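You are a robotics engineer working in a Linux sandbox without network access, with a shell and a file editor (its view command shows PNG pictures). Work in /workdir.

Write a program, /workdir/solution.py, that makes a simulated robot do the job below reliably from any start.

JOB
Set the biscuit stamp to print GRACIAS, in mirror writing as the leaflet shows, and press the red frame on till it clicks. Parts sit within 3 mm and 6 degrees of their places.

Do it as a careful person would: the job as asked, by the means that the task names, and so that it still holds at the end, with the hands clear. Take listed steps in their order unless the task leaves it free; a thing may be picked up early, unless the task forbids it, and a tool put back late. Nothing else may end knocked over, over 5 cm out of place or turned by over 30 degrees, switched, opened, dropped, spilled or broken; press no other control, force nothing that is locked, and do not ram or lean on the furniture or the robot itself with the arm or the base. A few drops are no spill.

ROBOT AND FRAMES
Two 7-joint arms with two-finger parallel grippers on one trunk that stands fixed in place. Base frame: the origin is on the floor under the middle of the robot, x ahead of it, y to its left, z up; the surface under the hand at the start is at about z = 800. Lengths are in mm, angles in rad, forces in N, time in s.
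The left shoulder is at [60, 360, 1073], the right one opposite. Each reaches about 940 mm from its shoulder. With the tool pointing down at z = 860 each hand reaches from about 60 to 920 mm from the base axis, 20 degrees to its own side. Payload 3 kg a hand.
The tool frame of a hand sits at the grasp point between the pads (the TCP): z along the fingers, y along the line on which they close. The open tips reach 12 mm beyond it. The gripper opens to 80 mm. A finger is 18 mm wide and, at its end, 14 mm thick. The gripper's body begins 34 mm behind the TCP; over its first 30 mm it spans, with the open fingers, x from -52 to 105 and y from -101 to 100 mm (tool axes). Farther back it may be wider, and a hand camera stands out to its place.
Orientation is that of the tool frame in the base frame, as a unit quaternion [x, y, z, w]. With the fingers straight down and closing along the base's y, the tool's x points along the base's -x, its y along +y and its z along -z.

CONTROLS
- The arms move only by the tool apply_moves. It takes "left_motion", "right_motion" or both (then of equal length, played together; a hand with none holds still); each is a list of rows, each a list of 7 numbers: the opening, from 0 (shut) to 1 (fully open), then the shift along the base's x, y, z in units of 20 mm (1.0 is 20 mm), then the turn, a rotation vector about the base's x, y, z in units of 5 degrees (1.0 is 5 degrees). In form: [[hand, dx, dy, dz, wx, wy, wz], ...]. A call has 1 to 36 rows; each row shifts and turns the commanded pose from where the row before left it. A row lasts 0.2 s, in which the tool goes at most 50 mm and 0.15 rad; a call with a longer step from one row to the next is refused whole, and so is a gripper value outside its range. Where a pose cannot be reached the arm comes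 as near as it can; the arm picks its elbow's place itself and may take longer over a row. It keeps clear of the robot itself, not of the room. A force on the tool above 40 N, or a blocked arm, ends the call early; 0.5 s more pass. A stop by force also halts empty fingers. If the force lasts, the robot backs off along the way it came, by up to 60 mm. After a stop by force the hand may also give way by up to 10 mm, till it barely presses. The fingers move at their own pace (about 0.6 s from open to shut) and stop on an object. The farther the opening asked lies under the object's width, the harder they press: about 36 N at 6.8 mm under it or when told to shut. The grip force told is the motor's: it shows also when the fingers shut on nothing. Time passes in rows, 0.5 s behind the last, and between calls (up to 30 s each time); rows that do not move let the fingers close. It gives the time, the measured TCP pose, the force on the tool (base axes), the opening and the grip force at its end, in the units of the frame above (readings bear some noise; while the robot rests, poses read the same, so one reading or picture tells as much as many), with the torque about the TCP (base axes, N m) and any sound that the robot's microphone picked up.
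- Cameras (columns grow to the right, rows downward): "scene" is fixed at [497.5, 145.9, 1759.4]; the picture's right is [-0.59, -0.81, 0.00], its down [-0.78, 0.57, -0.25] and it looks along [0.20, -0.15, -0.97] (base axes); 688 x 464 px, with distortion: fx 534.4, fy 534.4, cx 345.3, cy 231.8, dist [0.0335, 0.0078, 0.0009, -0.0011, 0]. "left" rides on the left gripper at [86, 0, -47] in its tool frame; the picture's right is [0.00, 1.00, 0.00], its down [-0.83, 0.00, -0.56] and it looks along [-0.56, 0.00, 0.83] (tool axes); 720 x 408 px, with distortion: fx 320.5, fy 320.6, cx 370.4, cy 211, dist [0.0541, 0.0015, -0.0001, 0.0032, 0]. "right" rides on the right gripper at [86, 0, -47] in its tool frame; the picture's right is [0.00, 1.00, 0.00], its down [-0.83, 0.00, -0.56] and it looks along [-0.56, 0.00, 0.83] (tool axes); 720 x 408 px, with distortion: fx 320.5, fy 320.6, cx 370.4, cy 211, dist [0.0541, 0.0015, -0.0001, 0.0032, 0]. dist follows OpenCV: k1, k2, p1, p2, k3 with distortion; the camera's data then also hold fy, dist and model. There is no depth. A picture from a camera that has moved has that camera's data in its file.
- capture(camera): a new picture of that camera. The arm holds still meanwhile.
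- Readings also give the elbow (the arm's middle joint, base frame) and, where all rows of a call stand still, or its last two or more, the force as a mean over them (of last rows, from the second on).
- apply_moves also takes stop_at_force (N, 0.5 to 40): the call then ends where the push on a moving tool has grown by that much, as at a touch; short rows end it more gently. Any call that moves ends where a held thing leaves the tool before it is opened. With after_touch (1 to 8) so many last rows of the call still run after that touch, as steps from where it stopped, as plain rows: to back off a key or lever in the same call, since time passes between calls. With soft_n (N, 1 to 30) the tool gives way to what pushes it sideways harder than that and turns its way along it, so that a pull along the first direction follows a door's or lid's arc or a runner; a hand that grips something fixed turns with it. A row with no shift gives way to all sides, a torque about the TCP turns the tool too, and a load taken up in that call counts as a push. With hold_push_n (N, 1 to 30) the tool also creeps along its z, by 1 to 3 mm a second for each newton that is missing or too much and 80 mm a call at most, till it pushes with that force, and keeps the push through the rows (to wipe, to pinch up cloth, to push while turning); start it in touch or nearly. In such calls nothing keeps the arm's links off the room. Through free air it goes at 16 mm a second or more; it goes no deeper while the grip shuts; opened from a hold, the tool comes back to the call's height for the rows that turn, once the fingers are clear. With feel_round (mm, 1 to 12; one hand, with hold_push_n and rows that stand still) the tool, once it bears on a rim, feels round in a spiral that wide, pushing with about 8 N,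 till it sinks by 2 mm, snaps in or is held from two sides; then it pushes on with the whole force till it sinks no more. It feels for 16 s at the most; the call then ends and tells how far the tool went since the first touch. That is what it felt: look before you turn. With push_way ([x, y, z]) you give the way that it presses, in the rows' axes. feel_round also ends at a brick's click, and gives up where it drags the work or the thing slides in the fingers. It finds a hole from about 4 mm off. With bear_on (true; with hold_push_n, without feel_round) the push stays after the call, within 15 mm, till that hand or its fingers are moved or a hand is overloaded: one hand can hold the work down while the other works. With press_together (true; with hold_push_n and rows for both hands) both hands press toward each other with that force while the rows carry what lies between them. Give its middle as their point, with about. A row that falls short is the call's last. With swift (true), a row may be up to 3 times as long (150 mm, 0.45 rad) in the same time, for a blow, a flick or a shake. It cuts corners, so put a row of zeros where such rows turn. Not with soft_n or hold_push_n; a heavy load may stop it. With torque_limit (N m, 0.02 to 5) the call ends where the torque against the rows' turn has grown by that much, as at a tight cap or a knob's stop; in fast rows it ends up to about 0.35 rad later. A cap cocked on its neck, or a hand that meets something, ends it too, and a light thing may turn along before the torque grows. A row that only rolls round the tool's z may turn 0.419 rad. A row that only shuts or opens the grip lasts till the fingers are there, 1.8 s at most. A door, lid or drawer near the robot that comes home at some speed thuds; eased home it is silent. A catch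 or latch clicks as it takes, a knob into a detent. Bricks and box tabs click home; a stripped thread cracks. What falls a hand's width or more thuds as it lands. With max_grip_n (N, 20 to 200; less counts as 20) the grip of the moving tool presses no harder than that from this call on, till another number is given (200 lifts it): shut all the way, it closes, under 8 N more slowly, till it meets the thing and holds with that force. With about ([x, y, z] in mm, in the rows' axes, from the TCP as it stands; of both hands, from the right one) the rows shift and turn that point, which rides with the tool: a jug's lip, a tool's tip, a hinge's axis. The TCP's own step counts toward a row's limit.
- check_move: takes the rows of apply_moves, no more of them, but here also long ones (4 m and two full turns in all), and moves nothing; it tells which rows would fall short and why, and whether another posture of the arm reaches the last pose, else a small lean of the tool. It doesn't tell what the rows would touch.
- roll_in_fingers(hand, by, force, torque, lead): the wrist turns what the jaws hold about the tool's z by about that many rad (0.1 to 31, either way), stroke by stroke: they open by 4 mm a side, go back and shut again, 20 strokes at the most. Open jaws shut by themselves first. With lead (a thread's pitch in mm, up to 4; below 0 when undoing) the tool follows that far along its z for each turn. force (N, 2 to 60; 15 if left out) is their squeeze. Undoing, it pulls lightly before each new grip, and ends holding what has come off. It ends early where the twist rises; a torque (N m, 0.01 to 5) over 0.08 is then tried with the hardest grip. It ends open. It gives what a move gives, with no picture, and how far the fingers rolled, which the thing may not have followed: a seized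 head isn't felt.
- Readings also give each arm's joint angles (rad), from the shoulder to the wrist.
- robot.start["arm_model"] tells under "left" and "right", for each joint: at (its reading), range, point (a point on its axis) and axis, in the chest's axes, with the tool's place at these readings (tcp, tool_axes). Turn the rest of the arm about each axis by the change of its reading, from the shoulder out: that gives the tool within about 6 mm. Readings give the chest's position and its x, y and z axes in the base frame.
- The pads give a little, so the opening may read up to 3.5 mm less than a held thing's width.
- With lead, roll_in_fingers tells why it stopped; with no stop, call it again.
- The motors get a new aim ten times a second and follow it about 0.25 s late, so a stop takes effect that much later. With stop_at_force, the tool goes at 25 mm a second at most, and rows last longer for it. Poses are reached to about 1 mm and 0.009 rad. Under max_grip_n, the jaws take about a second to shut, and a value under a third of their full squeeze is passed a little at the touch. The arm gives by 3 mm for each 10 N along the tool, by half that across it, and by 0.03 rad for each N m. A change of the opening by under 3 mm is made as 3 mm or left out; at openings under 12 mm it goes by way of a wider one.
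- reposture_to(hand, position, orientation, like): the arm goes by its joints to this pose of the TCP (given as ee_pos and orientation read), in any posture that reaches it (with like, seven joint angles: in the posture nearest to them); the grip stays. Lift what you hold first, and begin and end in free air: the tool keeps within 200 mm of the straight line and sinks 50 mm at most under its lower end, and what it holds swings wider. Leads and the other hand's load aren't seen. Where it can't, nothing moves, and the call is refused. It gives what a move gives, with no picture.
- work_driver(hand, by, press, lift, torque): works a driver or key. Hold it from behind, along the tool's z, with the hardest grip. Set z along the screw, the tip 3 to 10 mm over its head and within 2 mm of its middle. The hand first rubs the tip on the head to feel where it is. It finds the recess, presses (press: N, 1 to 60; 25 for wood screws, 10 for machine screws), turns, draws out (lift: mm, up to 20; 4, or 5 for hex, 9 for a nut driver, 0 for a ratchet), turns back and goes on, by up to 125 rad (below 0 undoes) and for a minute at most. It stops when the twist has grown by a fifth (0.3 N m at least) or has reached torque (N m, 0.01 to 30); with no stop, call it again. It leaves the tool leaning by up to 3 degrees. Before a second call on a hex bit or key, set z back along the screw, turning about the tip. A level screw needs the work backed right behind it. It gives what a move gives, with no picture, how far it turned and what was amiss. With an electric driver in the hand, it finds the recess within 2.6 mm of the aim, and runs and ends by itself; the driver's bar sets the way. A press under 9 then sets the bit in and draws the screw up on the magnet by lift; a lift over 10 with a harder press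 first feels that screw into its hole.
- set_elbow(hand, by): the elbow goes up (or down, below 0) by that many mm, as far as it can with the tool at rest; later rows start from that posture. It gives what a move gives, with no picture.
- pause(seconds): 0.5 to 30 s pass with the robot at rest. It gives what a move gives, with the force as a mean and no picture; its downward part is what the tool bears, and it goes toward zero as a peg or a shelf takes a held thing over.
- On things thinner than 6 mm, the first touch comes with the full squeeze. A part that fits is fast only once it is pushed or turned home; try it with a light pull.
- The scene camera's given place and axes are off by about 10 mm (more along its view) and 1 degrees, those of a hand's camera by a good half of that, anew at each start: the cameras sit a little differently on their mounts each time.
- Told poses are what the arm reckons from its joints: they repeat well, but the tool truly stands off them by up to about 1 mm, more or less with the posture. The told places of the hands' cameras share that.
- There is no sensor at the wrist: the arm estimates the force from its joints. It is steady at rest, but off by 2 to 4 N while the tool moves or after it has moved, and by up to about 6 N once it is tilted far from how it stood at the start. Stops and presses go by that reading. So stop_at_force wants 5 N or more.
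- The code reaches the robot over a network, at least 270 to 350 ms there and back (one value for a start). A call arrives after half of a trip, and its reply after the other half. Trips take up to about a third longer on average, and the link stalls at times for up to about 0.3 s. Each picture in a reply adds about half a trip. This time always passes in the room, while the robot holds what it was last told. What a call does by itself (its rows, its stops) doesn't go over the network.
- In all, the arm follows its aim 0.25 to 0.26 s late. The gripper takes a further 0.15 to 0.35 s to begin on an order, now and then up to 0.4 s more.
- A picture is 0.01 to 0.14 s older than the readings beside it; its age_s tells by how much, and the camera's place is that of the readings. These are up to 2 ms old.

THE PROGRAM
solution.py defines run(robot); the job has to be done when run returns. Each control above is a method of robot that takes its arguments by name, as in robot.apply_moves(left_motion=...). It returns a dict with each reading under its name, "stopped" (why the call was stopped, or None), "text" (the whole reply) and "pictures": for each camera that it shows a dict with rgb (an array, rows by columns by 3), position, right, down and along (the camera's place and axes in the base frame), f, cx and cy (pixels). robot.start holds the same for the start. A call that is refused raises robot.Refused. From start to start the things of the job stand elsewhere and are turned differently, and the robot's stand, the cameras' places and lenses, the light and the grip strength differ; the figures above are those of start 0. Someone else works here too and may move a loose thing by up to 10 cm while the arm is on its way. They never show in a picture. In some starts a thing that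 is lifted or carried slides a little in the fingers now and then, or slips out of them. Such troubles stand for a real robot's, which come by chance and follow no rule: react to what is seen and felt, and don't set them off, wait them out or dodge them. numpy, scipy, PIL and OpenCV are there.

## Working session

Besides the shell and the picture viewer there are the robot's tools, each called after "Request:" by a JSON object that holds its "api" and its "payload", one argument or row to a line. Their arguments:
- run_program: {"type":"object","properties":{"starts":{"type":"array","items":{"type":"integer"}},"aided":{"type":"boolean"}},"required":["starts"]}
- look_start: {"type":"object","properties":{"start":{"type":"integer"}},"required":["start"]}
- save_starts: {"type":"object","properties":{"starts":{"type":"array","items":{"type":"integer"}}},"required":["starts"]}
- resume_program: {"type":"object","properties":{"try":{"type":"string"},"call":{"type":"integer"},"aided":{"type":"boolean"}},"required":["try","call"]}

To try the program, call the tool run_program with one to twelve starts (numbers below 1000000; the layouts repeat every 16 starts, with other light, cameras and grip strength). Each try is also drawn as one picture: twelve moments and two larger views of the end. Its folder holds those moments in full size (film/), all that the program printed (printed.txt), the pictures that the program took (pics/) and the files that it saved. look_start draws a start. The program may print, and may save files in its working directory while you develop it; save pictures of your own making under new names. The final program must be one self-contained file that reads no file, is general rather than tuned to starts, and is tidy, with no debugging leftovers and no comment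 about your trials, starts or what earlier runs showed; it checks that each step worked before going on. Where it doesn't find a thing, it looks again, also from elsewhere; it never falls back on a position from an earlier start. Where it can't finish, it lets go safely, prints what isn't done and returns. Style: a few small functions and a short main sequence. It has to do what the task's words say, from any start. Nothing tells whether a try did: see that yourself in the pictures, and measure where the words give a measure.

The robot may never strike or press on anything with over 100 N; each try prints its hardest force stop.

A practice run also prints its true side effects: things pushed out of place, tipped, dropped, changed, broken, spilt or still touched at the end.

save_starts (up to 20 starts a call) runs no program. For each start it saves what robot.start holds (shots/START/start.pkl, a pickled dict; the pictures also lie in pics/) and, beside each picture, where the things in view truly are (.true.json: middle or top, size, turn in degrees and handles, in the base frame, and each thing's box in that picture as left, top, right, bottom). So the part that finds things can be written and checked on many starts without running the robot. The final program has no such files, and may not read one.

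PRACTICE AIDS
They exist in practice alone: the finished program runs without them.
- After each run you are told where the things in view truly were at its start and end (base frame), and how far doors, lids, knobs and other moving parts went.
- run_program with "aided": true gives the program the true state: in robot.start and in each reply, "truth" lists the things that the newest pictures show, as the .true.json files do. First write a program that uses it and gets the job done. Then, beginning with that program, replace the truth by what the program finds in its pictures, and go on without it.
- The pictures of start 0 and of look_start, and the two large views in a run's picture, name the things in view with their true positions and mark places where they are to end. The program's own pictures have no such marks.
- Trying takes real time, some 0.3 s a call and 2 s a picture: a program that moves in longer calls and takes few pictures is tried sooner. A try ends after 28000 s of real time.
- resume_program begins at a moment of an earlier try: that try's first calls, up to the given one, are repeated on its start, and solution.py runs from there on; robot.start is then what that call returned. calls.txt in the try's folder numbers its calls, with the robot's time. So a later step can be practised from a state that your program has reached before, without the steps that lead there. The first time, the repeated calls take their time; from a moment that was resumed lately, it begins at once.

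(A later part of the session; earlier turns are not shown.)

```bash
cd /workdir; cat src/c_find.py
```

```text
# ---------------------------------------------------------------- finding things

CLOSE = (8, 6, 4, 3, 2, 2)  # how many pixels edges are sought, step by step, in a close picture


def gather(views, colour, points):
    """How much each point has a colour in each view; nan where it does not show."""
    uvs = (view.project(points) for view in views)
    return np.array([np.where(v.shows(uv), sample(v.map(colour), uv), np.nan) for v, uv in zip(views, uvs)])


def mean_of(values, weights=np.float32(1)):
    weights = np.isfinite(values) * weights
    return (np.nan_to_num(values) * weights).sum(0) / np.maximum(weights.sum(0), 1e-6)


def mostly(values):
    """A mean over views in which the few that say no count for more."""
    return mean_of(values, 1 / (np.nan_to_num(values) + 0.25))


def find_board(views):
    """The green board, with its y axis toward the leaflet."""
    points = grid(np.arange(200, 1200, 2), np.arange(-700, 700, 2), TABLE + 12)
    mask = cv2.morphologyEx(np.uint8(mean_of(gather(views, green, points)) > 0.5), cv2.MORPH_OPEN, disc(2))
    outlines = cv2.findContours(mask, cv2.RETR_EXTERNAL, cv2.CHAIN_APPROX_SIMPLE)[0]
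    (j, i), size, angle = cv2.minAreaRect(max(outlines, key=cv2.contourArea))
    yaw = 90 - angle if size[0] > size[1] else -angle
    poses = [shift(*points[round(i), round(j)]) @ turn(z=yaw + half) for half in (0, 180)]
    beyond = grid(np.arange(-150, 150, 10), np.arange(200, 280, 10), 30)
    return Thing(BOARD, max(poses, key=lambda T: mean_of(gather(views, pale, apply(T, beyond))).mean()))


def calibrate(views, cameras):
    """Find the board, and correct the cameras till all views agree on it."""
    board = find_board([view for view in views if view.camera.name != "scene"])
    fit([board], views, (30, 20, 12, 6, 3, 2, 2), cameras=cameras, firmness=(0.01, 0.01, 3, 10, 10, 0.01))
    fit([board], views, (3, 2, 2), cameras=views, firmness=(10, 10, 10, 30, 30, 30))
    top = apply(board.pose, grid(np.arange(-200, 200, 10), np.arange(-120, 120, 10), 0))
    for camera in cameras:
        own = [view for view in views if view.camera is camera]
        camera.cast = (np.nanmedian(gather(own, lambda v: v.warmth, top)) + 0.53,
                       np.nanmedian(gather(own, lambda v: v.blue, top)) + 0.25)
    return board


def redness(frame, views):
    """How well the outline of the frame agrees with what is red in the pictures."""
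    both, either = 0, 1e-6
    for view in views:
        mask, red = np.zeros_like(view.open), view.map(scarlet) * view.open
        for part in frame.shape.boxes:
            cv2.fillConvexPoly(mask, view.outline(apply(frame.pose, corners([part]))), 1)
        near = cv2.dilate(mask, np.ones((41, 41)))
        both, either = both + (mask * red).sum(), either + np.maximum(mask * view.open, red * near).sum()
    return both / either


def best_fit(shape, guesses, views, reaches, others=(), support=lambda thing: 0, **options):
    """The fit, from several first guesses, that edges and other support speak for most; and the share of its edges that agree."""
    things = [Thing(shape, T) for T in guesses]
    fits = [(thing, fit([thing], views, reaches, others, **options)) for thing in things]
    return max(fits, key=lambda pair: pair[1] + support(pair[0]))


def find_leaflet(views, board):
    """The leaflet, which leans back from a foot behind the board."""
    def standing(x, y):
        return board.pose @ shift(x, y, -9) @ turn(52.4) @ shift(0, 163)

    def contrast(T, inside, outside):
        return np.subtract(*(mean_of(gather(views, paper, apply(T, points))).mean() for points in (inside, outside)))

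    foot, sides = grid(np.arange(-200, 200, 8), np.arange(2, 8, 2), 0), grid(np.array([-1, 1]), np.arange(-160, -60, 4), 0)
    y = max(range(140, 260, 3), key=lambda y: contrast(standing(0, y), foot - (0, 163, 0), -foot - (0, 163, 0)))
    x = max(range(-90, 90, 3), key=lambda x: contrast(standing(x, y), sides * (206, 1, 1), sides * (214, 1, 1)))
    leaflet = Thing(LEAFLET, standing(x, y))
    fit([leaflet], views, (5, 3, 2, 2), [board], firmness=(0.3, 0.3, 10, 10, 10, 0.3))
    return leaflet


def surface(board, points):
    """The height of the board or the table under each point."""
    return board.place[2] - 12 * (abs(apply(inv(board.pose), points)[..., :2]) > (220, 140)).any(-1)


def colour_map(views, colour, points, blank=0):
    """How much each point has a colour from all sides, or blank; and where too few views show it to tell."""
    shown = gather(views, colour, points)
    unknown = np.isfinite(shown).sum(0) < 2
    return np.where(unknown, blank, mostly(shown)).astype(np.float32), unknown


def narrow(colours, cells):
    """The map without what is wider than so many cells."""
    return cv2.morphologyEx(colours, cv2.MORPH_TOPHAT, np.ones((cells + 1, cells + 1)))


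def table_map(views, colour, board, leaflet, height, gap, width):
    """A map, in the board's axes, of the things of a colour that reach this height and are under this width."""
    points = apply(board.pose, grid(np.arange(-420, 420, gap), np.arange(-350, 220, gap), 0))
    points[..., 2] = surface(board, points) + height
    colours, unknown = colour_map([view.without(leaflet) for view in views], colour, points, 1)
    return narrow(colours, width // gap) * ~unknown, points


def find_bar(colours, points, length, width):
    """The pose, on the table, of the rectangle that stands out best on a map with 2 mm cells."""
    best = -1, None
    for yaw in range(0, 180, 3):
        along, across, _ = np.moveaxis(abs(apply(turn(z=-yaw), grid(*[np.arange(-110, 111, 2)] * 2, 0))), -1, 0)
        inner = (along < length / 2) & (across < width / 2)
        outer = (along < length / 2 + 10) & (across < width / 2 + 10) & ~inner
        scores = cv2.filter2D(colours, -1, inner / inner.sum() - 0.7 * outer / outer.sum())
        if scores.max() > best[0]:
            best = scores.max(), shift(*points[np.unravel_index(scores.argmax(), scores.shape)][:2], TABLE) @ turn(z=yaw)
    way = points[1, 0] - points[0, 0]
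    return best[1] @ turn(z=np.degrees(np.arctan2(way[1], way[0])))


def find_block(views, board, leaflet, others):
    """The block, with tiles in those pockets that have their colour; and the share of its edges that agree."""
    T = find_bar(*table_map(views, foreign, board, leaflet, 18, 2, 90), 190, 56)
    guesses = [T @ shift(z=z) @ turn(y=tilt) for z, tilt in ((39, 0), (51, 0), (48, 5), (48, -5))]
    T = best_fit(TRAY, guesses, views, (10, 6, 4, 3, 2), others)[0].pose
    tops = [apply(T, grid(np.arange(x - 6, x + 7), np.arange(-8, 9), 8)) for x in POCKETS]
    shape = stamp([i for i, top in enumerate(tops) if mostly(gather(views, cream, top)).mean() > 0.6])
    roll = np.degrees(np.arcsin(T[2, 1]))
    return best_fit(shape, [T @ turn(a) @ shift(x) for a in (0, -roll) for x in (-1.5, 0, 1.5)], views, (3, 2, 1.5, 1.5), others)


def find_frame(views, board, leaflet, others):
    """The frame, whichever way up, from the cloud of points that look red from all sides."""
    floor, levels = apply(board.pose, grid(np.arange(-420, 420, 2), np.arange(-350, 220, 2), 0)), np.arange(-12, 92, 4)
    red = np.array([colour_map(views, scarlet, floor + (0, 0, z))[0] for z in levels])
    off_leaflet = apply(inv(leaflet.pose), floor)[..., 2] > 14 - leaflet.pose[2, 2] * levels[:, None, None]
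    outline = narrow(ramp((red * off_leaflet)[3:].max(0), 0.4, 0.9), 40)
    T = find_bar(cv2.morphologyEx(outline, cv2.MORPH_CLOSE, disc(9)), floor, 171, 44)
    spots = np.array([inv(board.pose) @ T @ shift(0, y, z) for y, z in product(range(-27, 28, 3), range(9, 85, 3))])
    poses = np.array([spots @ turn(y=pitch) @ turn(roll) for pitch, roll in product(range(-24, 25, 4), range(-90, 90, 10))])

    def share(poses, points):
        x, y, z = np.moveaxis(points @ poses[:, :3, :3].transpose(0, 2, 1) + poses[:, None, :3, 3], -1, 0)
        return map_coordinates(red, [(z + 12) / 4, (x + 420) / 2, (y + 350) / 2], order=1).mean(1)

    inside, outside = lattice(*box(80, 20, -7, 7), 40), lattice(*box(80, 28, -16, 16), 40)
    scores, poses = np.ravel([share(part, inside) - 0.5 * share(part, outside) for part in poses]), np.concatenate(poses)
    best = {np.where(poses[:, 2, 3] < height, scores, -1).argmax() for height in (5, 14, 26, 90)}
    guesses = [board.pose @ poses[i] @ shift(x, y) @ turn(roll) @ shift(z=-10)
               for i, x, y, roll in product(best, (-4, 4), (-2, 2), (-6, 6, 174, 186))]
    return best_fit(FRAME, guesses, views, (5, 4, 3, 2, 1.5, 1.5), others, lambda frame: redness(frame, views))


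# ---------------------------------------------------------------- letter tiles

def arc(x, y, rx, ry, first, last):
    angles = np.radians(np.linspace(first, last, 24))
    return list(np.c_[x + rx * np.cos(angles), y + ry * np.sin(angles)])


BOWL = [(4.6, -8.2), (4.6, 8.1)] + arc(-1, 3.75, 4.2, 4.35, 90, 270) + [(4.6, -0.6)]
HOOK = [(-4.5, 5.3), (-2.5, 7.5), (0, 8), (3, 7.4), (4.8, 4.3), (4, 1.5), (0, 0)]
STROKES = {  # the middle lines of the mirrored letters, as seen from above
    "G": [arc(0, 0, 6, 8.2, 135, -180) + [(0, -0.5)]],
    "R": [BOWL, [(-0.4, -1), (-5.7, -8.2)]],
    "A": [[(-6.1, -8.2), (0, 8.2), (6.2, -8.2)], [(-4, -2.8), (4, -2.8)]],
    "C": [arc(-0.5, 0, 6, 8.2, 135, -135)],
    "I": [[(0, -8), (0, 8)], [(-3, 8.1), (3, 8.1)], [(-3, -8.1), (3, -8.1)]],
    "S": [HOOK, np.negative(HOOK)],
    "U": [[(5.1, 8.1)] + arc(0, -3, 5.1, 5.4, 0, -180) + [(-5.1, 8.1)]],
    "P": [BOWL],
    "E": [[(-5, 8.1), (4.8, 8.1), (4.8, -8.1), (-5, -8.1)], [(4.8, 0), (-3.3, 0)]],
}
REVERSIBLE = ("I", "S")
FACE = grid(np.arange(-10, 10.1, 0.5), np.arange(-12, 12.1, 0.5), 22.2)
RESTS = [turn(), turn(y=90), turn(y=-90), turn(90), turn(-90), turn(180)]
MIDDLE = np.array([0, 0, 10.5])


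def glyph(letter):
    lines = [np.int32(np.array(line)[:, ::-1] * 10 + (100, 80)) for line in STROKES[letter]]
    return cv2.GaussianBlur(cv2.polylines(np.zeros((161, 201), np.float32), lines, False, 1, 26), (0, 0), 8)[::5, ::5].copy()


GLYPHS = {letter: glyph(letter) for letter in STROKES}


def read_letter(tile, views, others):
    """Give a tile the letter on its face, and turn it so that this stands along its y axis.

    Returns how much the face speaks for the tile's pose: above zero for a clear letter, below for a blank.
    """
    keys = [(letter, way) for letter, way in product(GLYPHS, (1, -1)) if way == 1 or letter not in REVERSIBLE]
    points, scores, weights = apply(tile.pose, FACE), [np.zeros(len(keys))], [1e-6]
    for view, face in zip(views, gather(views, dark, points)):
        ray = view.pose[:3, 3] - tile.place
        facing = unit(ray) @ tile.pose[:3, 2]
        hidden = any(o.hides(points[::20, ::24].reshape(-1, 3), view.pose[:3, 3]).mean() > 0.3 for o in others)
        if facing > 0.3 and np.isfinite(face).all() and not hidden:
            scores.append([cv2.matchTemplate(np.float32(face[::way, ::way]), GLYPHS[letter], cv2.TM_CCOEFF_NORMED).max()
                           for letter, way in keys])
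            weights.append((facing * view.focal[0] / norm(ray)) ** 2)
    matches = np.average(scores, 0, weights)
    if matches.max() > 0.65:
        tile.letter, way = keys[matches.argmax()]
        tile.pose = tile.pose @ turn(z=90 - 90 * way)
    return 0.5 * min(sum(weights), 1) * (matches.max() - 0.55)


def patches(colours, points, axes):
    """Strength and pose, with its yaw up to a quarter turn, of each patch of a tile's size on a map in these axes."""
    strength = cv2.GaussianBlur(cv2.morphologyEx(colours, cv2.MORPH_OPEN, disc(5)), (0, 0), 6)
    found = []
    for i, j in np.argwhere((strength > 0.18) & (strength == cv2.dilate(strength, disc(13)))):
        patch = cv2.GaussianBlur(cv2.getRectSubPix(colours, (41, 41), (float(j), float(i))), (0, 0), 1)
        slope = np.dot((1, 1j), np.reshape(np.gradient(patch), (2, -1)))
        yaw = np.angle((abs(slope) ** 2 * np.exp(4j * np.angle(slope))).sum(), deg=True) / 4
        found.append((strength[i, j], placed(axes, points[i, j]) @ turn(z=yaw)))
    return found


def tile_spots(views, board, leaflet, block, known, least):
    """Where something like a tile lies on board, table or block that is not in the known relief; the clearest first."""
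    colours, points = table_map(views, pale, board, leaflet, 15, 1, 44)
    found = patches(colours * (known.under(points, known.narrow) < points[..., 2] - 8), points, board.pose)
    below, views = 1, [view.without(leaflet) for view in views]
    for height in (10, 27):
        points = apply(block.pose, grid(np.arange(-110, 110), np.arange(-45, 45), height))
        colours = below * colour_map(views, cream, points)[0] * (known.under(points, known.narrow) < points[..., 2] - 5)
        found += patches(colours, points, block.pose)
        below = cv2.dilate(cv2.morphologyEx(colours, cv2.MORPH_OPEN, disc(4)), disc(14))
    return [pose for strength, pose in sorted(found, key=lambda pair: -pair[0]) if strength > least]


def resting(T, point, height):
    """A tile turned like T, with its middle over the point and its lowest corner at this height."""
    middle, lowest = T[:3, :3] @ MIDDLE, (TILE.corners @ T[2, :3]).min()
    return placed(T, np.r_[point[:2] - middle[:2], height - lowest])


def settled(T):
    """How a tile that is let go at this pose comes to rest: tipped onto its nearest face."""
    axis = abs(T[2, :3]).argmax()
    tip = Rotation.align_vectors([(0, 0, 1)], [T[:3, axis] * np.sign(T[2, axis])])[0].as_rotvec()
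    lowest = min(apply(T, TILE.corners), key=lambda corner: corner[2])
    return shift(*lowest) @ turn(*np.degrees(tip)) @ shift(*-lowest) @ T


def levelled(T):
    """The pose of a tile that is seen to be nearly level, made exactly so."""
    return settled(T) if abs(T[2, :3]).max() > 0.995 else T


def find_tile(spot, views, relief, others):
    """The tile at a spot, or None: standing if that fits, else lying, else leaning on something. With its merit."""
    point, around = spot[:3, 3], apply(spot, grid(*[np.arange(-12, 13, 4)] * 2, 0))
    views = [view for view, shown in zip(views, gather(views, pale, around[2:5, 2:5])) if np.nan_to_num(shown).mean() > 0.5]
    heights = {3 * round((height - TABLE) / 3): height for height in relief.under(around, relief.heights).ravel()}.values()
    standing = [turn(z=yaw) @ rest for rest in RESTS[::5] for yaw in range(0, 180, 30)]
    lying = [turn(z=yaw) @ rest for rest in RESTS[1:4:2] for yaw in range(0, 360, 30)]
    leaning = [turn(*lean) @ T for T in standing[:6] + lying[::3] for lean in ((28, 0), (-28, 0), (0, 28), (0, -28))]
    best = 0.62, None
    if len(views) < 2:
        return best
    for turns, firmness in ((standing[:6:3], 1), (standing + lying, 1), (leaning, 0.05)):
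        for T, height in product(turns, heights):
            tile = Thing(TILE, resting(spot @ T, point, height))
            agreement = fit([tile], views, (5, 4, 3, 2, 1.5), others, firmness=(0.1, 0.1, firmness, firmness, firmness, 0.05))
            if agreement > best[0] - 0.2 and apply(tile.pose, TILE.corners)[:, 2].min() > min(heights) - 4:
                best = max(best, (agreement + read_letter(tile, views, others), tile), key=lambda pair: pair[0])
        if best[0] > 0.76:
            break
    return best


def holds(block, index, views, others):
    """Whether this letter of the word sits in its pocket."""
    tile, others = Thing(TILE, pockets(block, index)[0]), [*others, Thing(BLOCK, block.pose)]
    if mean_of(gather(views, cream, apply(tile.pose, FACE))).mean() < 0.4:
        return False
    fit([tile], views, (3, 2), others, firmness=(3,) * 6)
    read_letter(tile, views, others)
    return tile.letter == WORD[index] and sits_at(tile, pockets(block, index))


def bare_relief(board, leaflet):
    """The table with board and leaflet on it."""
    relief = Relief()
    relief.add(apply(board.pose, BOARD.corners))
    for y in range(-163, 163, 4):
        relief.add(apply(leaflet.pose, corners([((-211, y, 0), (211, y + 4, 0))])))
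    relief.add(apply(leaflet.pose, corners([((-211, 163, 0), (211, 163, -90))])))
    return relief


def find_relief(views, board, leaflet, things):
    """All that stands about but for these things: what is small counts as low, what is wide or unseen as tall."""
    relief, movable = bare_relief(board, leaflet), Relief().among([*things, leaflet])
    cells = grid(*(low + np.arange(2, size, 4) for low, size in zip(Relief.CORNER, Relief.SIZE)), TABLE)
    filled = movable.under(cells, movable.wide) == TABLE
    for level, width, overhang, height in ((16, 3, 0, 44), (45, 13, 2, 120)):
        points = cells + (0, 0, level)
        unseen = ~np.any([view.shows(view.project(points)) for view in views], 0)
        filled &= (mostly(gather(views, foreign, points)) > 0.45) | unseen
        filled = cv2.dilate(cv2.erode(np.uint8(filled), np.ones((width, width))), np.ones((width + 2 * overhang,) * 2)) > 0
        relief.heights = np.maximum(relief.heights, np.float32(TABLE + height * np.kron(filled, np.ones((4, 4)))))
    return relief
```

```bash
cd /workdir; cat src/d_arm.py src/e_plan.py
```

```text
# ---------------------------------------------------------------- room to move

class Relief:
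    """The height of whatever stands on the table, as a map with 1 mm cells."""

    CORNER, SIZE = np.array([-100.0, -900.0]), (1400, 1800)

    def __init__(self, heights=None):
        self.heights = np.full(self.SIZE, TABLE, np.float32) if heights is None else heights.copy()

    def add(self, points):
        """Fill the outline of these points up to the highest of them."""
        outline = cv2.convexHull(np.round(points[:, 1::-1] - self.CORNER[::-1]).astype(np.int32))
        patch = cv2.fillConvexPoly(np.zeros(self.SIZE, np.float32), outline, points[:, 2].max())
        np.maximum(self.heights, patch, out=self.heights)

    def among(self, things):
        """A copy with these things on it, widened by a narrow and by a wide margin."""
        relief = Relief(self.heights)
        for thing in things:
            for part in thing.shape.boxes:
                relief.add(apply(thing.pose, corners([part])))
        relief.narrow, relief.wide = (cv2.dilate(relief.heights, disc(r)) for r in (2, 8))
        return relief

    def under(self, points, heights):
        """How high the map is under each point."""
        i, j = (np.round(points[..., k] - self.CORNER[k]).astype(int).clip(0, self.SIZE[k] - 1) for k in (0, 1))
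        return heights[i, j]

    def room(self, poses, points, heights):
        """For each pose, the least height of its points over the map."""
        points = points @ poses[:, :3, :3].transpose(0, 2, 1) + poses[:, None, :3, 3]
        return (points[..., 2] - self.under(points, heights)).min(-1)


def disc(radius):
    return cv2.getStructuringElement(cv2.MORPH_ELLIPSE, (2 * radius + 1, 2 * radius + 1))


def finger_points(opening):
    """Points on both fingers in the tool frame; the fingers thicken toward the hand."""
    points = lattice((-9, 0, -34), (9, 1, 12), 6)
    points[:, 1] = opening / 2 + points[:, 1] * np.interp(points[:, 2], (-34, -6, 12), (28, 16, 14))
    return np.r_[points, points * (1, -1, 1)]


HAND = np.concatenate([lattice(*box(21, 102, -46, -34), 14), lattice(*box(32, 102, -100, -46), 28),
                       lattice((-52, -18, -80), (-30, 18, -35), 16), lattice((72, -20, -80), (110, 20, -39), 14),
                       lattice(*box(58, 58, -280, -100), 60)])
JOINT = np.array([(x, y, -55.0 if x or y else -80.0) for x, y in product((-60, 0, 60), repeat=2)])


# ---------------------------------------------------------------- arms

class Arm:
    """One arm with its hand and camera."""

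    REACH, UPPER, FORE = 704.0, 326.6, 392.8
    UNITS = np.array([20.0, 20.0, 20.0, 5.0, 5.0, 5.0])

    def __init__(self, robot, name):
        self.robot, self.name, self.camera = robot, name, Camera(robot, name)
        model = robot.start["arm_model"][name]
        self.shoulder = np.add(robot.start["chest position"], model["point"][0])
        self.side = np.sign(self.shoulder[1])
        self.sense = np.sign([model["axis"][0][2], -np.dot(model["axis"][6], model["tool_axes"][2])])
        self.twists = np.sort(np.degrees(model["range"][6]) * self.sense[1]) + (16, -16)
        self.read(robot.start)
        self.eye = inv(self.pose) @ told_pose(robot.start["pictures"][name])
        self.aim, self.settled, self.opening = self.pose, 3, 80.0
        self.load = self.hold = self.grasp = None

    def read(self, reply):
        self.pose = shift(*reply[self.name + "_ee_pos"])
        self.pose[:3, :3] = Rotation.from_quat(reply[self.name + "_orientation"]).as_matrix()
        self.width, self.joints, self.text = reply[self.name + "_width"], reply[self.name + "_joint angles"], reply["text"]

    def look(self):
        """A picture from the hand. Its camera's axes are told more finely than the tool's, its place less well."""
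        view = self.camera.look()
        self.pose = placed(view.told @ inv(self.eye), self.pose[:3, 3])
        view.told = self.pose @ self.eye
        for finger in np.split(finger_points(self.width), 2):
            view.cover(apply(self.pose, finger))
        if self.load:
            self.load.pose = self.pose @ self.hold
        return view

    def measure_load(self, view):
        """See how the load sits in the fingers: as it was taken or sunk a little, unless it has clearly moved further."""
        view, shape, half = copy(view), self.load.shape, self.grasp.width / 2 + 0.3
        view.told = self.eye
        view.uncover()
        fingers = [Thing(Shape("finger", [box(8.5, 14, -34, 11.5)]), shift(y=side * (half + 14))) for side in (-1, 1)]

        def support(thing):
            return redness(thing, [view]) if shape is FRAME else 0

        sunk = [shift(z=z) @ self.hold for z in (0, -1, 1.5, 3)]
        pivots = np.array([0, -1, 1]) * 170 / shape.corners.max()
        moved = [shift(x, 0, z) @ turn(y=a) @ self.hold for x, z, a in product((0, -3, 3), (0, -3, 3), pivots)]
        fits = [best_fit(shape, sunk, [view], CLOSE[2:], fingers, support, firmness=(5, 0.3, 1.5, 1.5, 15, 1.5)),
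                best_fit(shape, moved, [view], CLOSE, fingers, support, firmness=(0.3, 0.3, 0.3, 1.5, 0.3, 1.5))]
        merits = [agreement + support(thing) for thing, agreement in fits]
        found, agreement = fits[int(merits[1] > merits[0] + 0.15)]
        note('load', agreement, step_between(self.hold, found.pose), *([] if found is fits[1][0] else ['alt', fits[1][1], step_between(self.hold, fits[1][0].pose)[::2]]), fits[0][1])
        if agreement < 0.42:
            raise Trouble("the %s sits askew in the fingers" % shape.name)
        self.hold, self.load.pose = found.pose, self.pose @ found.pose

    def bearing(self, poses):
        return np.degrees(np.arctan2(poses[:, 1, 3] - self.shoulder[1], poses[:, 0, 3] - self.shoulder[0]))

    def coordinates(self, poses):
        """Place, swing from straight down, and yaw as the wrist can take it."""
        spin = Rotation.from_matrix(poses[:, :3, :3] @ DOWN[:3, :3])
        yaw = 2 * np.arctan2(*spin.as_quat()[:, 2:].T)
        swing = (spin * Rotation.from_rotvec(np.outer(-yaw, (0, 0, 1)))).as_rotvec()
        least = self.bearing(poses) + self.twists.mean() - 180
        return np.c_[poses[:, :3, 3], np.degrees(swing[:, :2]), least + (np.degrees(yaw) - least) % 360]

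    def posture(self, poses):
        """For each pose, wrist, elbow and forearm axis with the elbow on top."""
        axis = poses[:, :3, 2]
        knuckle = poses[:, :3, 3] - 207 * axis
        forearm = knuckle - self.shoulder
        for _ in range(4):
            wrist = knuckle - 88 * unit(forearm - axis * dot(forearm, axis))
            span, out = norm(wrist - self.shoulder, axis=1)[:, None], unit(wrist - self.shoulder)
            up = unit((0, 0, 1) - out * out[:, 2:])
            run = (span ** 2 + self.UPPER ** 2 - self.FORE ** 2) / (2 * span)
            rise = np.sqrt(np.maximum(self.UPPER ** 2 - run ** 2, 0))
            slope = np.arctan2(rise, span - run) + 0.21
            forearm = out * np.cos(slope) - up * np.sin(slope)
        return wrist, self.shoulder + out * run + up * rise, forearm

    def slack(self, poses):
        """For each pose, what is left to the arm's nearest limit, in mm or degrees."""
        wrist, _, forearm = self.posture(poses)
        span = norm(wrist - self.shoulder, axis=1)
        bend = np.degrees(np.arccos(dot(forearm, poses[:, :3, 2])[:, 0]))
        twist = np.degrees(np.arctan2(dot(forearm, poses[:, :3, 1]), -dot(forearm, poses[:, :3, 0])))[:, 0]
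        twist = (-twist - self.twists.mean() + 180) % 360 + self.twists.mean() - 180
        plain = self.coordinates(poses)[:, 5] - self.bearing(poses)
        return np.min([self.REACH - span, span - 260, bend - 24, 115 - abs(twist - plain),
                       twist - self.twists[0], self.twists[1] - twist, 260 + self.side * poses[:, 1, 3]], 0)

    def room(self, poses, relief, opening):
        """For each pose, how far fingers, hand and arm stay above everything, margins taken off."""
        wrist, elbow, _ = self.posture(poses)
        links = np.r_[np.linspace(wrist, elbow, 9), np.linspace(elbow, self.shoulder, 7)[1:4]][:, :, None] + JOINT
        return np.min([relief.room(poses, finger_points(opening), relief.narrow) - 1.5,
                       relief.room(poses, HAND, relief.wide) - 3,
                       (links[..., 2] - relief.under(links, relief.wide)).min((0, 2))], 0)

    def clearance(self, poses, relief):
        """The same for the hand as it is now, with what it holds."""
        room = self.room(poses, relief, max(self.width, self.opening))
        if self.load:
            room = np.minimum(room, relief.room(poses, apply(self.hold, self.load.shape.hull), relief.wide))
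        return room

    @staticmethod
    def line(stops, detail=1):
        """Poses along straight lines through these coordinates, so many to a row."""
        steps = []
        for a, b in zip(stops, stops[1:]):
            rows = max(norm((b - a)[:3]) / 40, (norm((b - a)[3:5]) + abs(b - a)[5]) / 7.5, 1)
            steps += list(np.linspace(a, b, detail * int(np.ceil(rows)) + 1)[1:])
        return np.array([shift(*q[:3]) @ turn(*q[3:5]) @ turn(z=q[5]) @ DOWN for q in steps])

    def route(self, goal, relief):
        """The shortest of a few ways to the goal that keeps the hand and its load clear."""
        ends = self.coordinates(np.array([self.pose, goal]))
        ways = [ends]
        for height, inset in product((890, 920, 960, 1020, 1110, 1160), (0, 0.12, 0.3)):
            over = [np.r_[q[:2] + inset * (self.shoulder[:2] - q[:2]), max(q[2], height), q[3:]] for q in ends]
            erect = [q * (1, 1, 1, 0, 0, 1) for q in over]
            ways += [[ends[0], *over, ends[1]], [ends[0], *erect, ends[1]]]
        for way in sorted(ways, key=lambda w: abs(np.diff(w, axis=0)).sum()):
            poses = np.r_[[self.pose], self.line(way, 4)]
            room = self.clearance(poses, relief)
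            gone = np.r_[0, norm(np.diff(poses[:, :3, 3], axis=0), axis=1).cumsum()]
            need = np.minimum(np.minimum(room[0] + gone / 8, room[-1] + (gone[-1] - gone) / 8) - 1, 14)
            if (room >= need).all() and self.slack(poses).min() > min(-8, self.slack(poses[:1])[0] - 1):
                return self.line(way)
        raise Trouble("the %s hand finds no free way" % self.name)

    def follow(self, poses, **options):
        """Move through the poses, one a row, and tell whether the arm came through unhindered."""
        rows = []
        for T in [*poses, poses[-1]]:
            step = np.round(step_between(self.aim, T) / self.UNITS, 2)
            self.aim = nudged(self.aim, step * self.UNITS)
            rows.append([self.opening / 80, *step.tolist()])
        for first in range(0, len(rows), 36):
            reply = self.robot.apply_moves(**{self.name + "_motion": rows[first:first + 36]}, **options)
            self.read(reply)
            if reply["stopped"] or "out of reach" in self.text:
                self.aim, self.settled = self.pose, 0
                self.check_load()
                return False
        # Rows count from the commanded pose, which is not told: it is averaged from the readings.
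        self.settled = min(self.settled + 1, 4)
        self.aim = nudged(self.aim, step_between(self.aim, self.pose) / self.settled)
        self.check_load()
        return True

    def check_load(self):
        if self.load and "left the tool" in self.text:
            self.grip(0)
        if self.load and self.width < 0.4 * self.grasp.width:
            lost, self.load = self.load, None
            raise Trouble("the %s slipped out of the fingers" % lost.shape.name)

    def unwind(self, relief):
        """Bring an elbow that has strayed back on top, where there is room for it."""
        stray, here = abs(self.joints[2]), self.pose[None]
        if stray < 0.35 or self.clearance(here, relief)[0] < 20 + 40 * stray ** 2:
            return
        bearing = self.bearing(here)[0]
        first, last = np.radians([bearing, self.coordinates(here)[0, 5] - bearing]) * self.sense
        try:
            self.read(self.robot.reposture_to(
                hand=self.name, position=self.pose[:3, 3].tolist(), like=[first, 0.3, 0, self.joints[3], 0, 1.3, last],
                orientation=Rotation.from_matrix(self.pose[:3, :3]).as_quat().tolist()))
            self.aim, self.settled = self.pose, 0
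        except self.robot.Refused:
            pass

    def go(self, goal, relief):
        """Move to the goal through free air."""
        for _ in range(2):
            self.follow(self.route(goal, relief))
            self.unwind(relief)
            if norm(step_between(self.pose, goal)) < 4:
                return
        raise Trouble("the %s hand did not get where it should" % self.name)

    def slide(self, goal, **options):
        """Move straight to the goal."""
        return self.follow(self.line(self.coordinates(np.array([self.pose, goal]))), **options)

    def lower(self, goal, step, force):
        """Move straight to the goal in short rows, and tell whether nothing was in the way."""
        way = step_between(self.pose, goal)
        count = int(max(norm(way[:3]) / step, norm(way[3:]) / 4)) + 1
        return self.follow([nudged(self.pose, way * (k + 1) / count) for k in range(count)], stop_at_force=force)

    def grip(self, opening):
        self.opening = opening
        self.read(self.robot.apply_moves(**{self.name + "_motion": [[opening / 80, 0, 0, 0, 0, 0, 0]]}))

    def seize(self, thing, grasp):
        """Shut the fingers on a thing, which comes to their middle, and make sure that they hold it."""
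        self.grip(0)
        note('width', self.width, grasp.width)
        if abs(self.width - grasp.width) > (3 if grasp.neat else min(9, 0.6 * grasp.width)):
            self.grip(grasp.opening)
            raise Trouble("the fingers did not get hold of the " + thing.shape.name)
        x, _, z = apply(inv(self.pose) @ thing.pose, grasp.squared[:3, 3])
        self.load, self.grasp, self.hold = thing, grasp, shift(x, 0, z) @ inv(grasp.squared)

    def rise(self):
        """Take a hand that is down among the parts straight up."""
        if self.pose[2, 3] < TABLE + 110:
            self.slide(shift(z=50) @ self.pose)

    def park(self, relief):
        goal = shift(620, 480 * self.side, 1130) @ turn(z=-90 * self.side) @ DOWN
        if norm(step_between(self.pose, goal)) > 4:
            self.go(goal, relief)

    def lookouts(self, point, distances, relief):
        """Poses within reach from which the camera looks at the point."""
        poses = []
        for distance, yaw, pitch, roll in product(distances, range(0, 360, 15), (-10, 5, 20, 34), (-15, 0, 15)):
            T = turn(z=yaw) @ DOWN @ turn(roll, pitch)
            poses.append(placed(T, point - apply(T @ self.eye, (0, 0, distance))))
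        poses = np.array(poses)
        poses = poses[self.slack(poses) > 5]
        return poses[self.clearance(poses, relief) > 20] if len(poses) else poses


# ---------------------------------------------------------------- planning

# The tool's pose on the part, and that pose once the pads have squared the part up.
Grasp = namedtuple("Grasp", "pose squared width opening cost neat")


def grasps(axis, width, low, high, lifts, steepness=(-2, 2)):
    """Grasps that close along one axis of a part and keep the finger tips from passing a box."""
    middle, half, found = np.add(high, low) / 2, np.subtract(high, low) / 2, []
    for angle, y, lift in product(range(0, 360, 10), np.eye(3)[axis] * [[1], [-1]], lifts):
        z = apply(turn(*angle * y), np.eye(3)[axis - 1])
        T = shift(*middle + np.clip(2 * z, -1, 1) * (half - 12 * abs(z) - 9 * abs(np.cross(y, z))) - lift * z)
        T[:3, :3] = np.c_[np.cross(y, z), y, z]
        if steepness[0] < -z[2] < steepness[1]:
            found.append(Grasp(T, T, width, width + 12, 0.8 * lift / max(*lifts, 1), True))
    return found


def askew(grasp, roll, yaw, x):
    """A grasp whose pads meet a tile at an angle or off its middle; good enough to get it out of a tight place."""
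    skew = np.hypot(roll, yaw)
    opening, cost = 3 * round((grasp.width + 9 + skew / 5) / 3), grasp.cost + (skew / 16) ** 2 + abs(x) / 8
    return Grasp(grasp.pose @ turn(roll, 0, yaw) @ shift(x), grasp.pose, grasp.width, opening, cost, False)


def touch(T, opening, side):
    """The hand turned like T, with the lowest edge of a finger tip on the origin."""
    tip = np.array([0, side * (opening / 2 + 7), 12]) - np.sign(T[2, :3].round(2)) * (9, 7 if side else 14, 0)
    return Grasp(placed(T, -apply(T, tip)), None, 0, opening, abs(side) / 2 + 4 * abs(T[2, 1]), False)


def frame_grasps():
    """Across the frame from above or below, on a long wall, or on an end wall. Only its middle will do for pressing it on."""
    found = grasps(1, 44, (-12, 0, 5), (12, 0, 19), (0, 4, 9), (0.8, 2)) + grasps(1, 44, (-12, 0, 0), (12, 0, 14), (0, 4, 8), (-2, -0.8))
    for end in (-1, 1):
        across = grasps(1, 44, (55 * end - 12, 0, 5), (55 * end + 12, 0, 19), (0, 4, 9), (0.8, 2))
        side = [g for g in grasps(2, 19.3, (55 * end - 9, -10, 10), (55 * end + 9, 10, 10), (17,)) if abs(g.pose[1, 2]) > 0.9]
        wall = (grasps(0, 8.5, (81.2 * end, -11, 8), (81.2 * end, 11, 19), (0,), (0.9, 2))
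                + grasps(0, 3.8, (83.6 * end, -12, 0), (83.6 * end, 12, 14), (0,), (-2, -0.7)))
        found += [g._replace(neat=False, cost=g.cost + (g.width < 10)) for g in across + side + wall]
    return found


GRASPS = {
    "tile": grasps(1, 22, (-10, 0, 14), (10, 0, 20), (0,), (0.7, 2)) + grasps(1, 22, (-6, 0, 13), (6, 0, 20), (0,), (0.4, 0.7))
    + grasps(1, 26, (-5, 0, 1), (5, 0, 21), (0, 5), (-2, 0.4))
    + grasps(0, 18, (0, -7, 6), (0, 7, 17), (0, 4, 8)) + grasps(2, 23.5, (-5, -7, 11.7), (5, 7, 11.7), (0, 5)),
    "block": grasps(1, 56, (-12, 0, -30), (12, 0, -12), (0, 7), (0.8, 2)),
    "frame": frame_grasps(),
}
ASKEW = [askew(*choice) for choice in product(GRASPS["tile"], (-22, -11, 0, 11, 22), (-30, -15, 0, 15, 30), (-3, 0, 3))]
TOUCHES = [touch(turn(z=yaw) @ DOWN @ turn(roll, pitch), *finger)
           for yaw, roll, pitch, finger in product(range(0, 360, 15), (-12, 0, 12), range(-45, 46, 15), ((0, 0), (80, -1), (80, 1)))]
LEANS = [turn(), turn(20), turn(-20), turn(y=20), turn(y=-20)]


def merits(arms, poses, choices, relief):
    """For each arm, pose of a part and grasp: how good the hand's pose is, or minus infinity."""
    tools = np.array(poses)[:, None] @ np.array([g.pose for g in choices])
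    openings = np.array([g.opening for g in choices])
    lean = np.degrees(np.arccos(np.clip(-tools[..., 2, 2], -1, 1)))
    merit = np.full((len(arms), *lean.shape), -np.inf)
    for (arm, mine), opening in product(zip(arms, merit), set(openings)):
        chosen = (lean < 47) & (openings == opening)
        if chosen.any():
            slack, room = arm.slack(tools[chosen]), arm.room(tools[chosen], relief, opening)
            good = np.minimum(slack, 25) / 20 + np.minimum(room, 6) / 8 - (lean[chosen] / 25) ** 2 - 2
            mine[chosen] = np.where((slack > 0) & (room > 0), good, -np.inf)
    return merit - [g.cost for g in choices]


def offers(arms, thing, relief, least=-np.inf):
    """The best grasps, of at least this merit, at which a thing can be taken where it is; and their merits for each arm."""
    for choices in [GRASPS[thing.shape.name]] + [ASKEW] * (thing.shape is TILE):
        merit = merits(arms, [thing.pose], choices, relief)[:, 0]
        best = [i for i in np.argsort(-merit.max(0))[:80] if merit[:, i].max() > least]
        if best:
            return [choices[i] for i in best], merit[:, best]
    raise NoWay("no hand can get at the " + thing.shape.name)


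def free_spots(board, relief, count):
    """Level places far from all else, near the middle of the arms' reach."""
    points = apply(board.pose, grid(np.arange(-200, 201, 20), np.arange(-260, 101, 20), 0)).reshape(-1, 3)
    points[:, 2] = surface(board, points)
    around = points[:, None] + grid(*[np.arange(-120, 121, 6)] * 2, 0).reshape(-1, 3)
    rise, away = relief.under(around, relief.narrow) - around[..., 2], norm(around - points[:, None], axis=2)
    space = np.where(abs(rise) > 4, np.where(rise > 15, away, 2 * away), 120).min(1)
    merit, spots = np.minimum(space, 70) - norm(points[:, :2] - (600, 0), axis=1) / 8, []
    for _ in range(count):
        spots.append(points[merit.argmax()])
        merit[norm(points - spots[-1], axis=1) < 60] = -np.inf
    return spots


def level_places(shape, board, relief):
    """Places where a long part rests on one level with room round it, the handiest first."""
    low, high = shape.corners.min(0), shape.corners.max(0)
    base, around = (grid(np.linspace(-1, 1, 30) * (high[0] + m), np.linspace(-1, 1, 15) * (high[1] + m), low[2]) for m in (3, 22))
    places = []
    for x, y, yaw in product(range(-160, 161, 20), range(-240, 101, 20), range(-90, 270 if shape is FRAME else 91, 15)):
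        T = board.pose @ shift(x, y) @ turn(z=yaw)
        T[2, 3] = surface(board, T[:3, 3]) - low[2]
        level = T[2, 3] + low[2]
        lowest, highest = relief.under(apply(T, base), relief.heights).min(), relief.under(apply(T, around), relief.narrow).max()
        if lowest > level - 3 and highest < level + 3:
            places.append((norm(T[:2, 3] - (600, 0)) + 0.7 * abs((yaw + 90) % 180 - 90) - 5 * level, T))
    return [T for _, T in sorted(places, key=lambda place: place[0])]


def spare_places(shape, board, relief, rests=RESTS[:1]):
    """Free places to put a part down."""
    if shape is not TILE:
        return level_places(shape, board, relief)[:150 if len(rests) > 1 else 16]
    return [resting(turn(z=yaw) @ rest, spot, spot[2])
            for spot, rest, yaw in product(free_spots(board, relief, 3), rests, range(0, 360, 30))]


def way_stations(arms, shape, goals, board, relief):
    """The goals, then the places from which one move leads there, then those two moves off; each with its worth."""
    worth = np.zeros(len(goals))
    yield goals, worth
    stops = spare_places(shape, board, relief, RESTS[:5])
    choices, leans = [g for g in GRASPS[shape.name] if g.neat and g.cost < 0.5], LEANS[:5 if shape is TILE else 1]
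    lifting = merits(arms, stops, choices, relief)
    for _ in range(3):
        values = (lifting + (merits(arms, goals, choices, relief) + worth[:, None]).max(1, keepdims=True)).max((0, 2))
        best = np.flatnonzero(np.isfinite(values))
        if not len(best):
            return
        goals = [leaned(stops[i], lean) for i in best for lean in leans]
        worth = np.array([values[i] - lean_of(lean) / 40 for i in best for lean in leans])
        yield goals, worth


def leaned(T, lean):
    return resting(T @ lean, apply(T, MIDDLE), apply(T, TILE.corners)[:, 2].min()) if lean_of(lean) else T


def plan(thing, arms, choices, merit, goals, board, relief):
    """The next move that brings a thing nearer to a goal: arm, grasp, where to take it, and whether that is a goal.

    Where no grasp suits both ends, the thing is set down on the way; a tile may be let go leaning, to tip over.
    """
    up = abs(thing.pose[2, :3]).argmax()
    for moves, (places, worth) in enumerate(way_stations(arms, thing.shape, goals, board, relief)):
        total = merits(arms, places, [g._replace(pose=g.squared) for g in choices], relief) + worth[:, None] + merit[:, None]
        plain = [T[2, up] * np.sign(thing.pose[2, up]) > 0.99 and apply(T, MIDDLE)[2] < TABLE + 30 for T in places]
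        total[:, ~np.array(plain)[:, None] & ~np.array([g.neat for g in choices])] = -np.inf
        if np.isfinite(total).any():
            arm, place, grasp = np.unravel_index(total.argmax(), total.shape)
            return arms[arm], choices[grasp], places[place], moves == 0
    raise NoWay("no hand can take the %s where it has to go" % thing.shape.name)


def top_of(thing, way):
    """Where a finger presses to draw a part this way: on a tile behind the middle, so that it does not tip; on the frame's rim."""
    points = apply(thing.pose, thing.shape.points)
    if thing.shape is TILE:
        return shift(*(apply(thing.pose, MIDDLE) - 3 * unit(way))[:2], points[:, 2].max())
    return shift(*points[norm(points - points.mean(0) - 15 * unit(way) - (0, 0, 40), axis=1).argmin()])


def ease(arms, thing, relief):
    """The merit of the best grasp on a thing, as far as it makes a difference."""
    return np.clip(merits(arms, [thing.pose], GRASPS[thing.shape.name], relief).max(), -6, -1)


def plan_drag(thing, arms, board, relief):
    """Arm, touch and way with which a finger tip can draw a part from a tight place to a better one."""
    def worth(T):
        return ease(arms, Thing(thing.shape, T), relief) - norm(T[:3, 3] - board.place) / 60

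    middle, now, options = apply(thing.pose, MIDDLE), worth(thing.pose), []
    for angle, length in product(range(0, 360, 15), (30, 60)):
        way = length * (board.pose @ turn(z=angle))[:3, 0]
        steps = np.array([shift(*share * way) for share in np.linspace(0, 1, 7)])
        room, gain = relief.room(steps @ thing.pose, thing.shape.points, relief.narrow), worth(steps[-1] @ thing.pose) - now
        if gain > 0.15 and room.min() > min(room[0], 0) - 3 and surface(board, middle + way) == surface(board, middle):
            merit = merits(arms, steps[::3] @ top_of(thing, way), TOUCHES, relief).min(1)
            arm, choice = np.unravel_index(merit.argmax(), merit.shape)
            options.append((merit.max() + gain, arms[arm], TOUCHES[choice], way))
    if not any(np.isfinite(option[0]) for option in options):
        raise NoWay("no finger can get at the " + thing.shape.name)
    return max(options, key=lambda option: option[0])[1:]


def plan_handover(giver, taker, relief):
    """A pose in the air at which the other hand can take the frame by its top, beside the hand that holds it; and that grasp."""
    end, options = -55 if giver.grasp.pose[0, 3] > 0 else 55, []
    poses = np.array([shift(x, 0, z) @ turn(-90 * taker.side) @ turn(z=spin)
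                      for x, z, spin in product(range(400, 701, 50), range(980, 1101, 40), range(0, 360, 30))])
    for grasp in (g for g in GRASPS["frame"] if norm(g.pose[:3, 3] - (end, 0, 17)) < 1):
        hands = (giver, poses @ inv(giver.hold)), (taker, poses @ grasp.pose), (taker, poses @ grasp.pose @ shift(z=-60))
        merit = np.min([np.minimum(arm.slack(T), arm.room(T, relief, 80) - 15) for arm, T in hands], 0).clip(max=25)
        merit = np.where(merit > 0, merit - poses[:, 2, 3] / 10, -np.inf)
        options.append((merit.max(), poses[merit.argmax()], grasp))
    merit, pose, grasp = max(options, key=lambda option: option[0])
    if not np.isfinite(merit):
        raise Trouble("the hands can't pass the frame to each other")
    return pose, grasp


def pockets(block, index):
    """The poses in which a letter of the word may sit."""
    return [block.pose @ shift(POCKETS[index], 0, -9) @ turn(z=yaw) for yaw in (0, 180)[:1 + (WORD[index] in REVERSIBLE)]]


def seats(block):
    """The poses in which the frame may sit."""
    return [block.pose @ shift(z=-12) @ turn(z=yaw) for yaw in (0, 180)]


def sits_at(thing, poses, distance=3, angle=6):
    steps = np.array([step_between(T, thing.pose) for T in poses])
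    return ((norm(steps[:, :3], axis=1) < distance) & (norm(steps[:, 3:], axis=1) < angle)).any()
```

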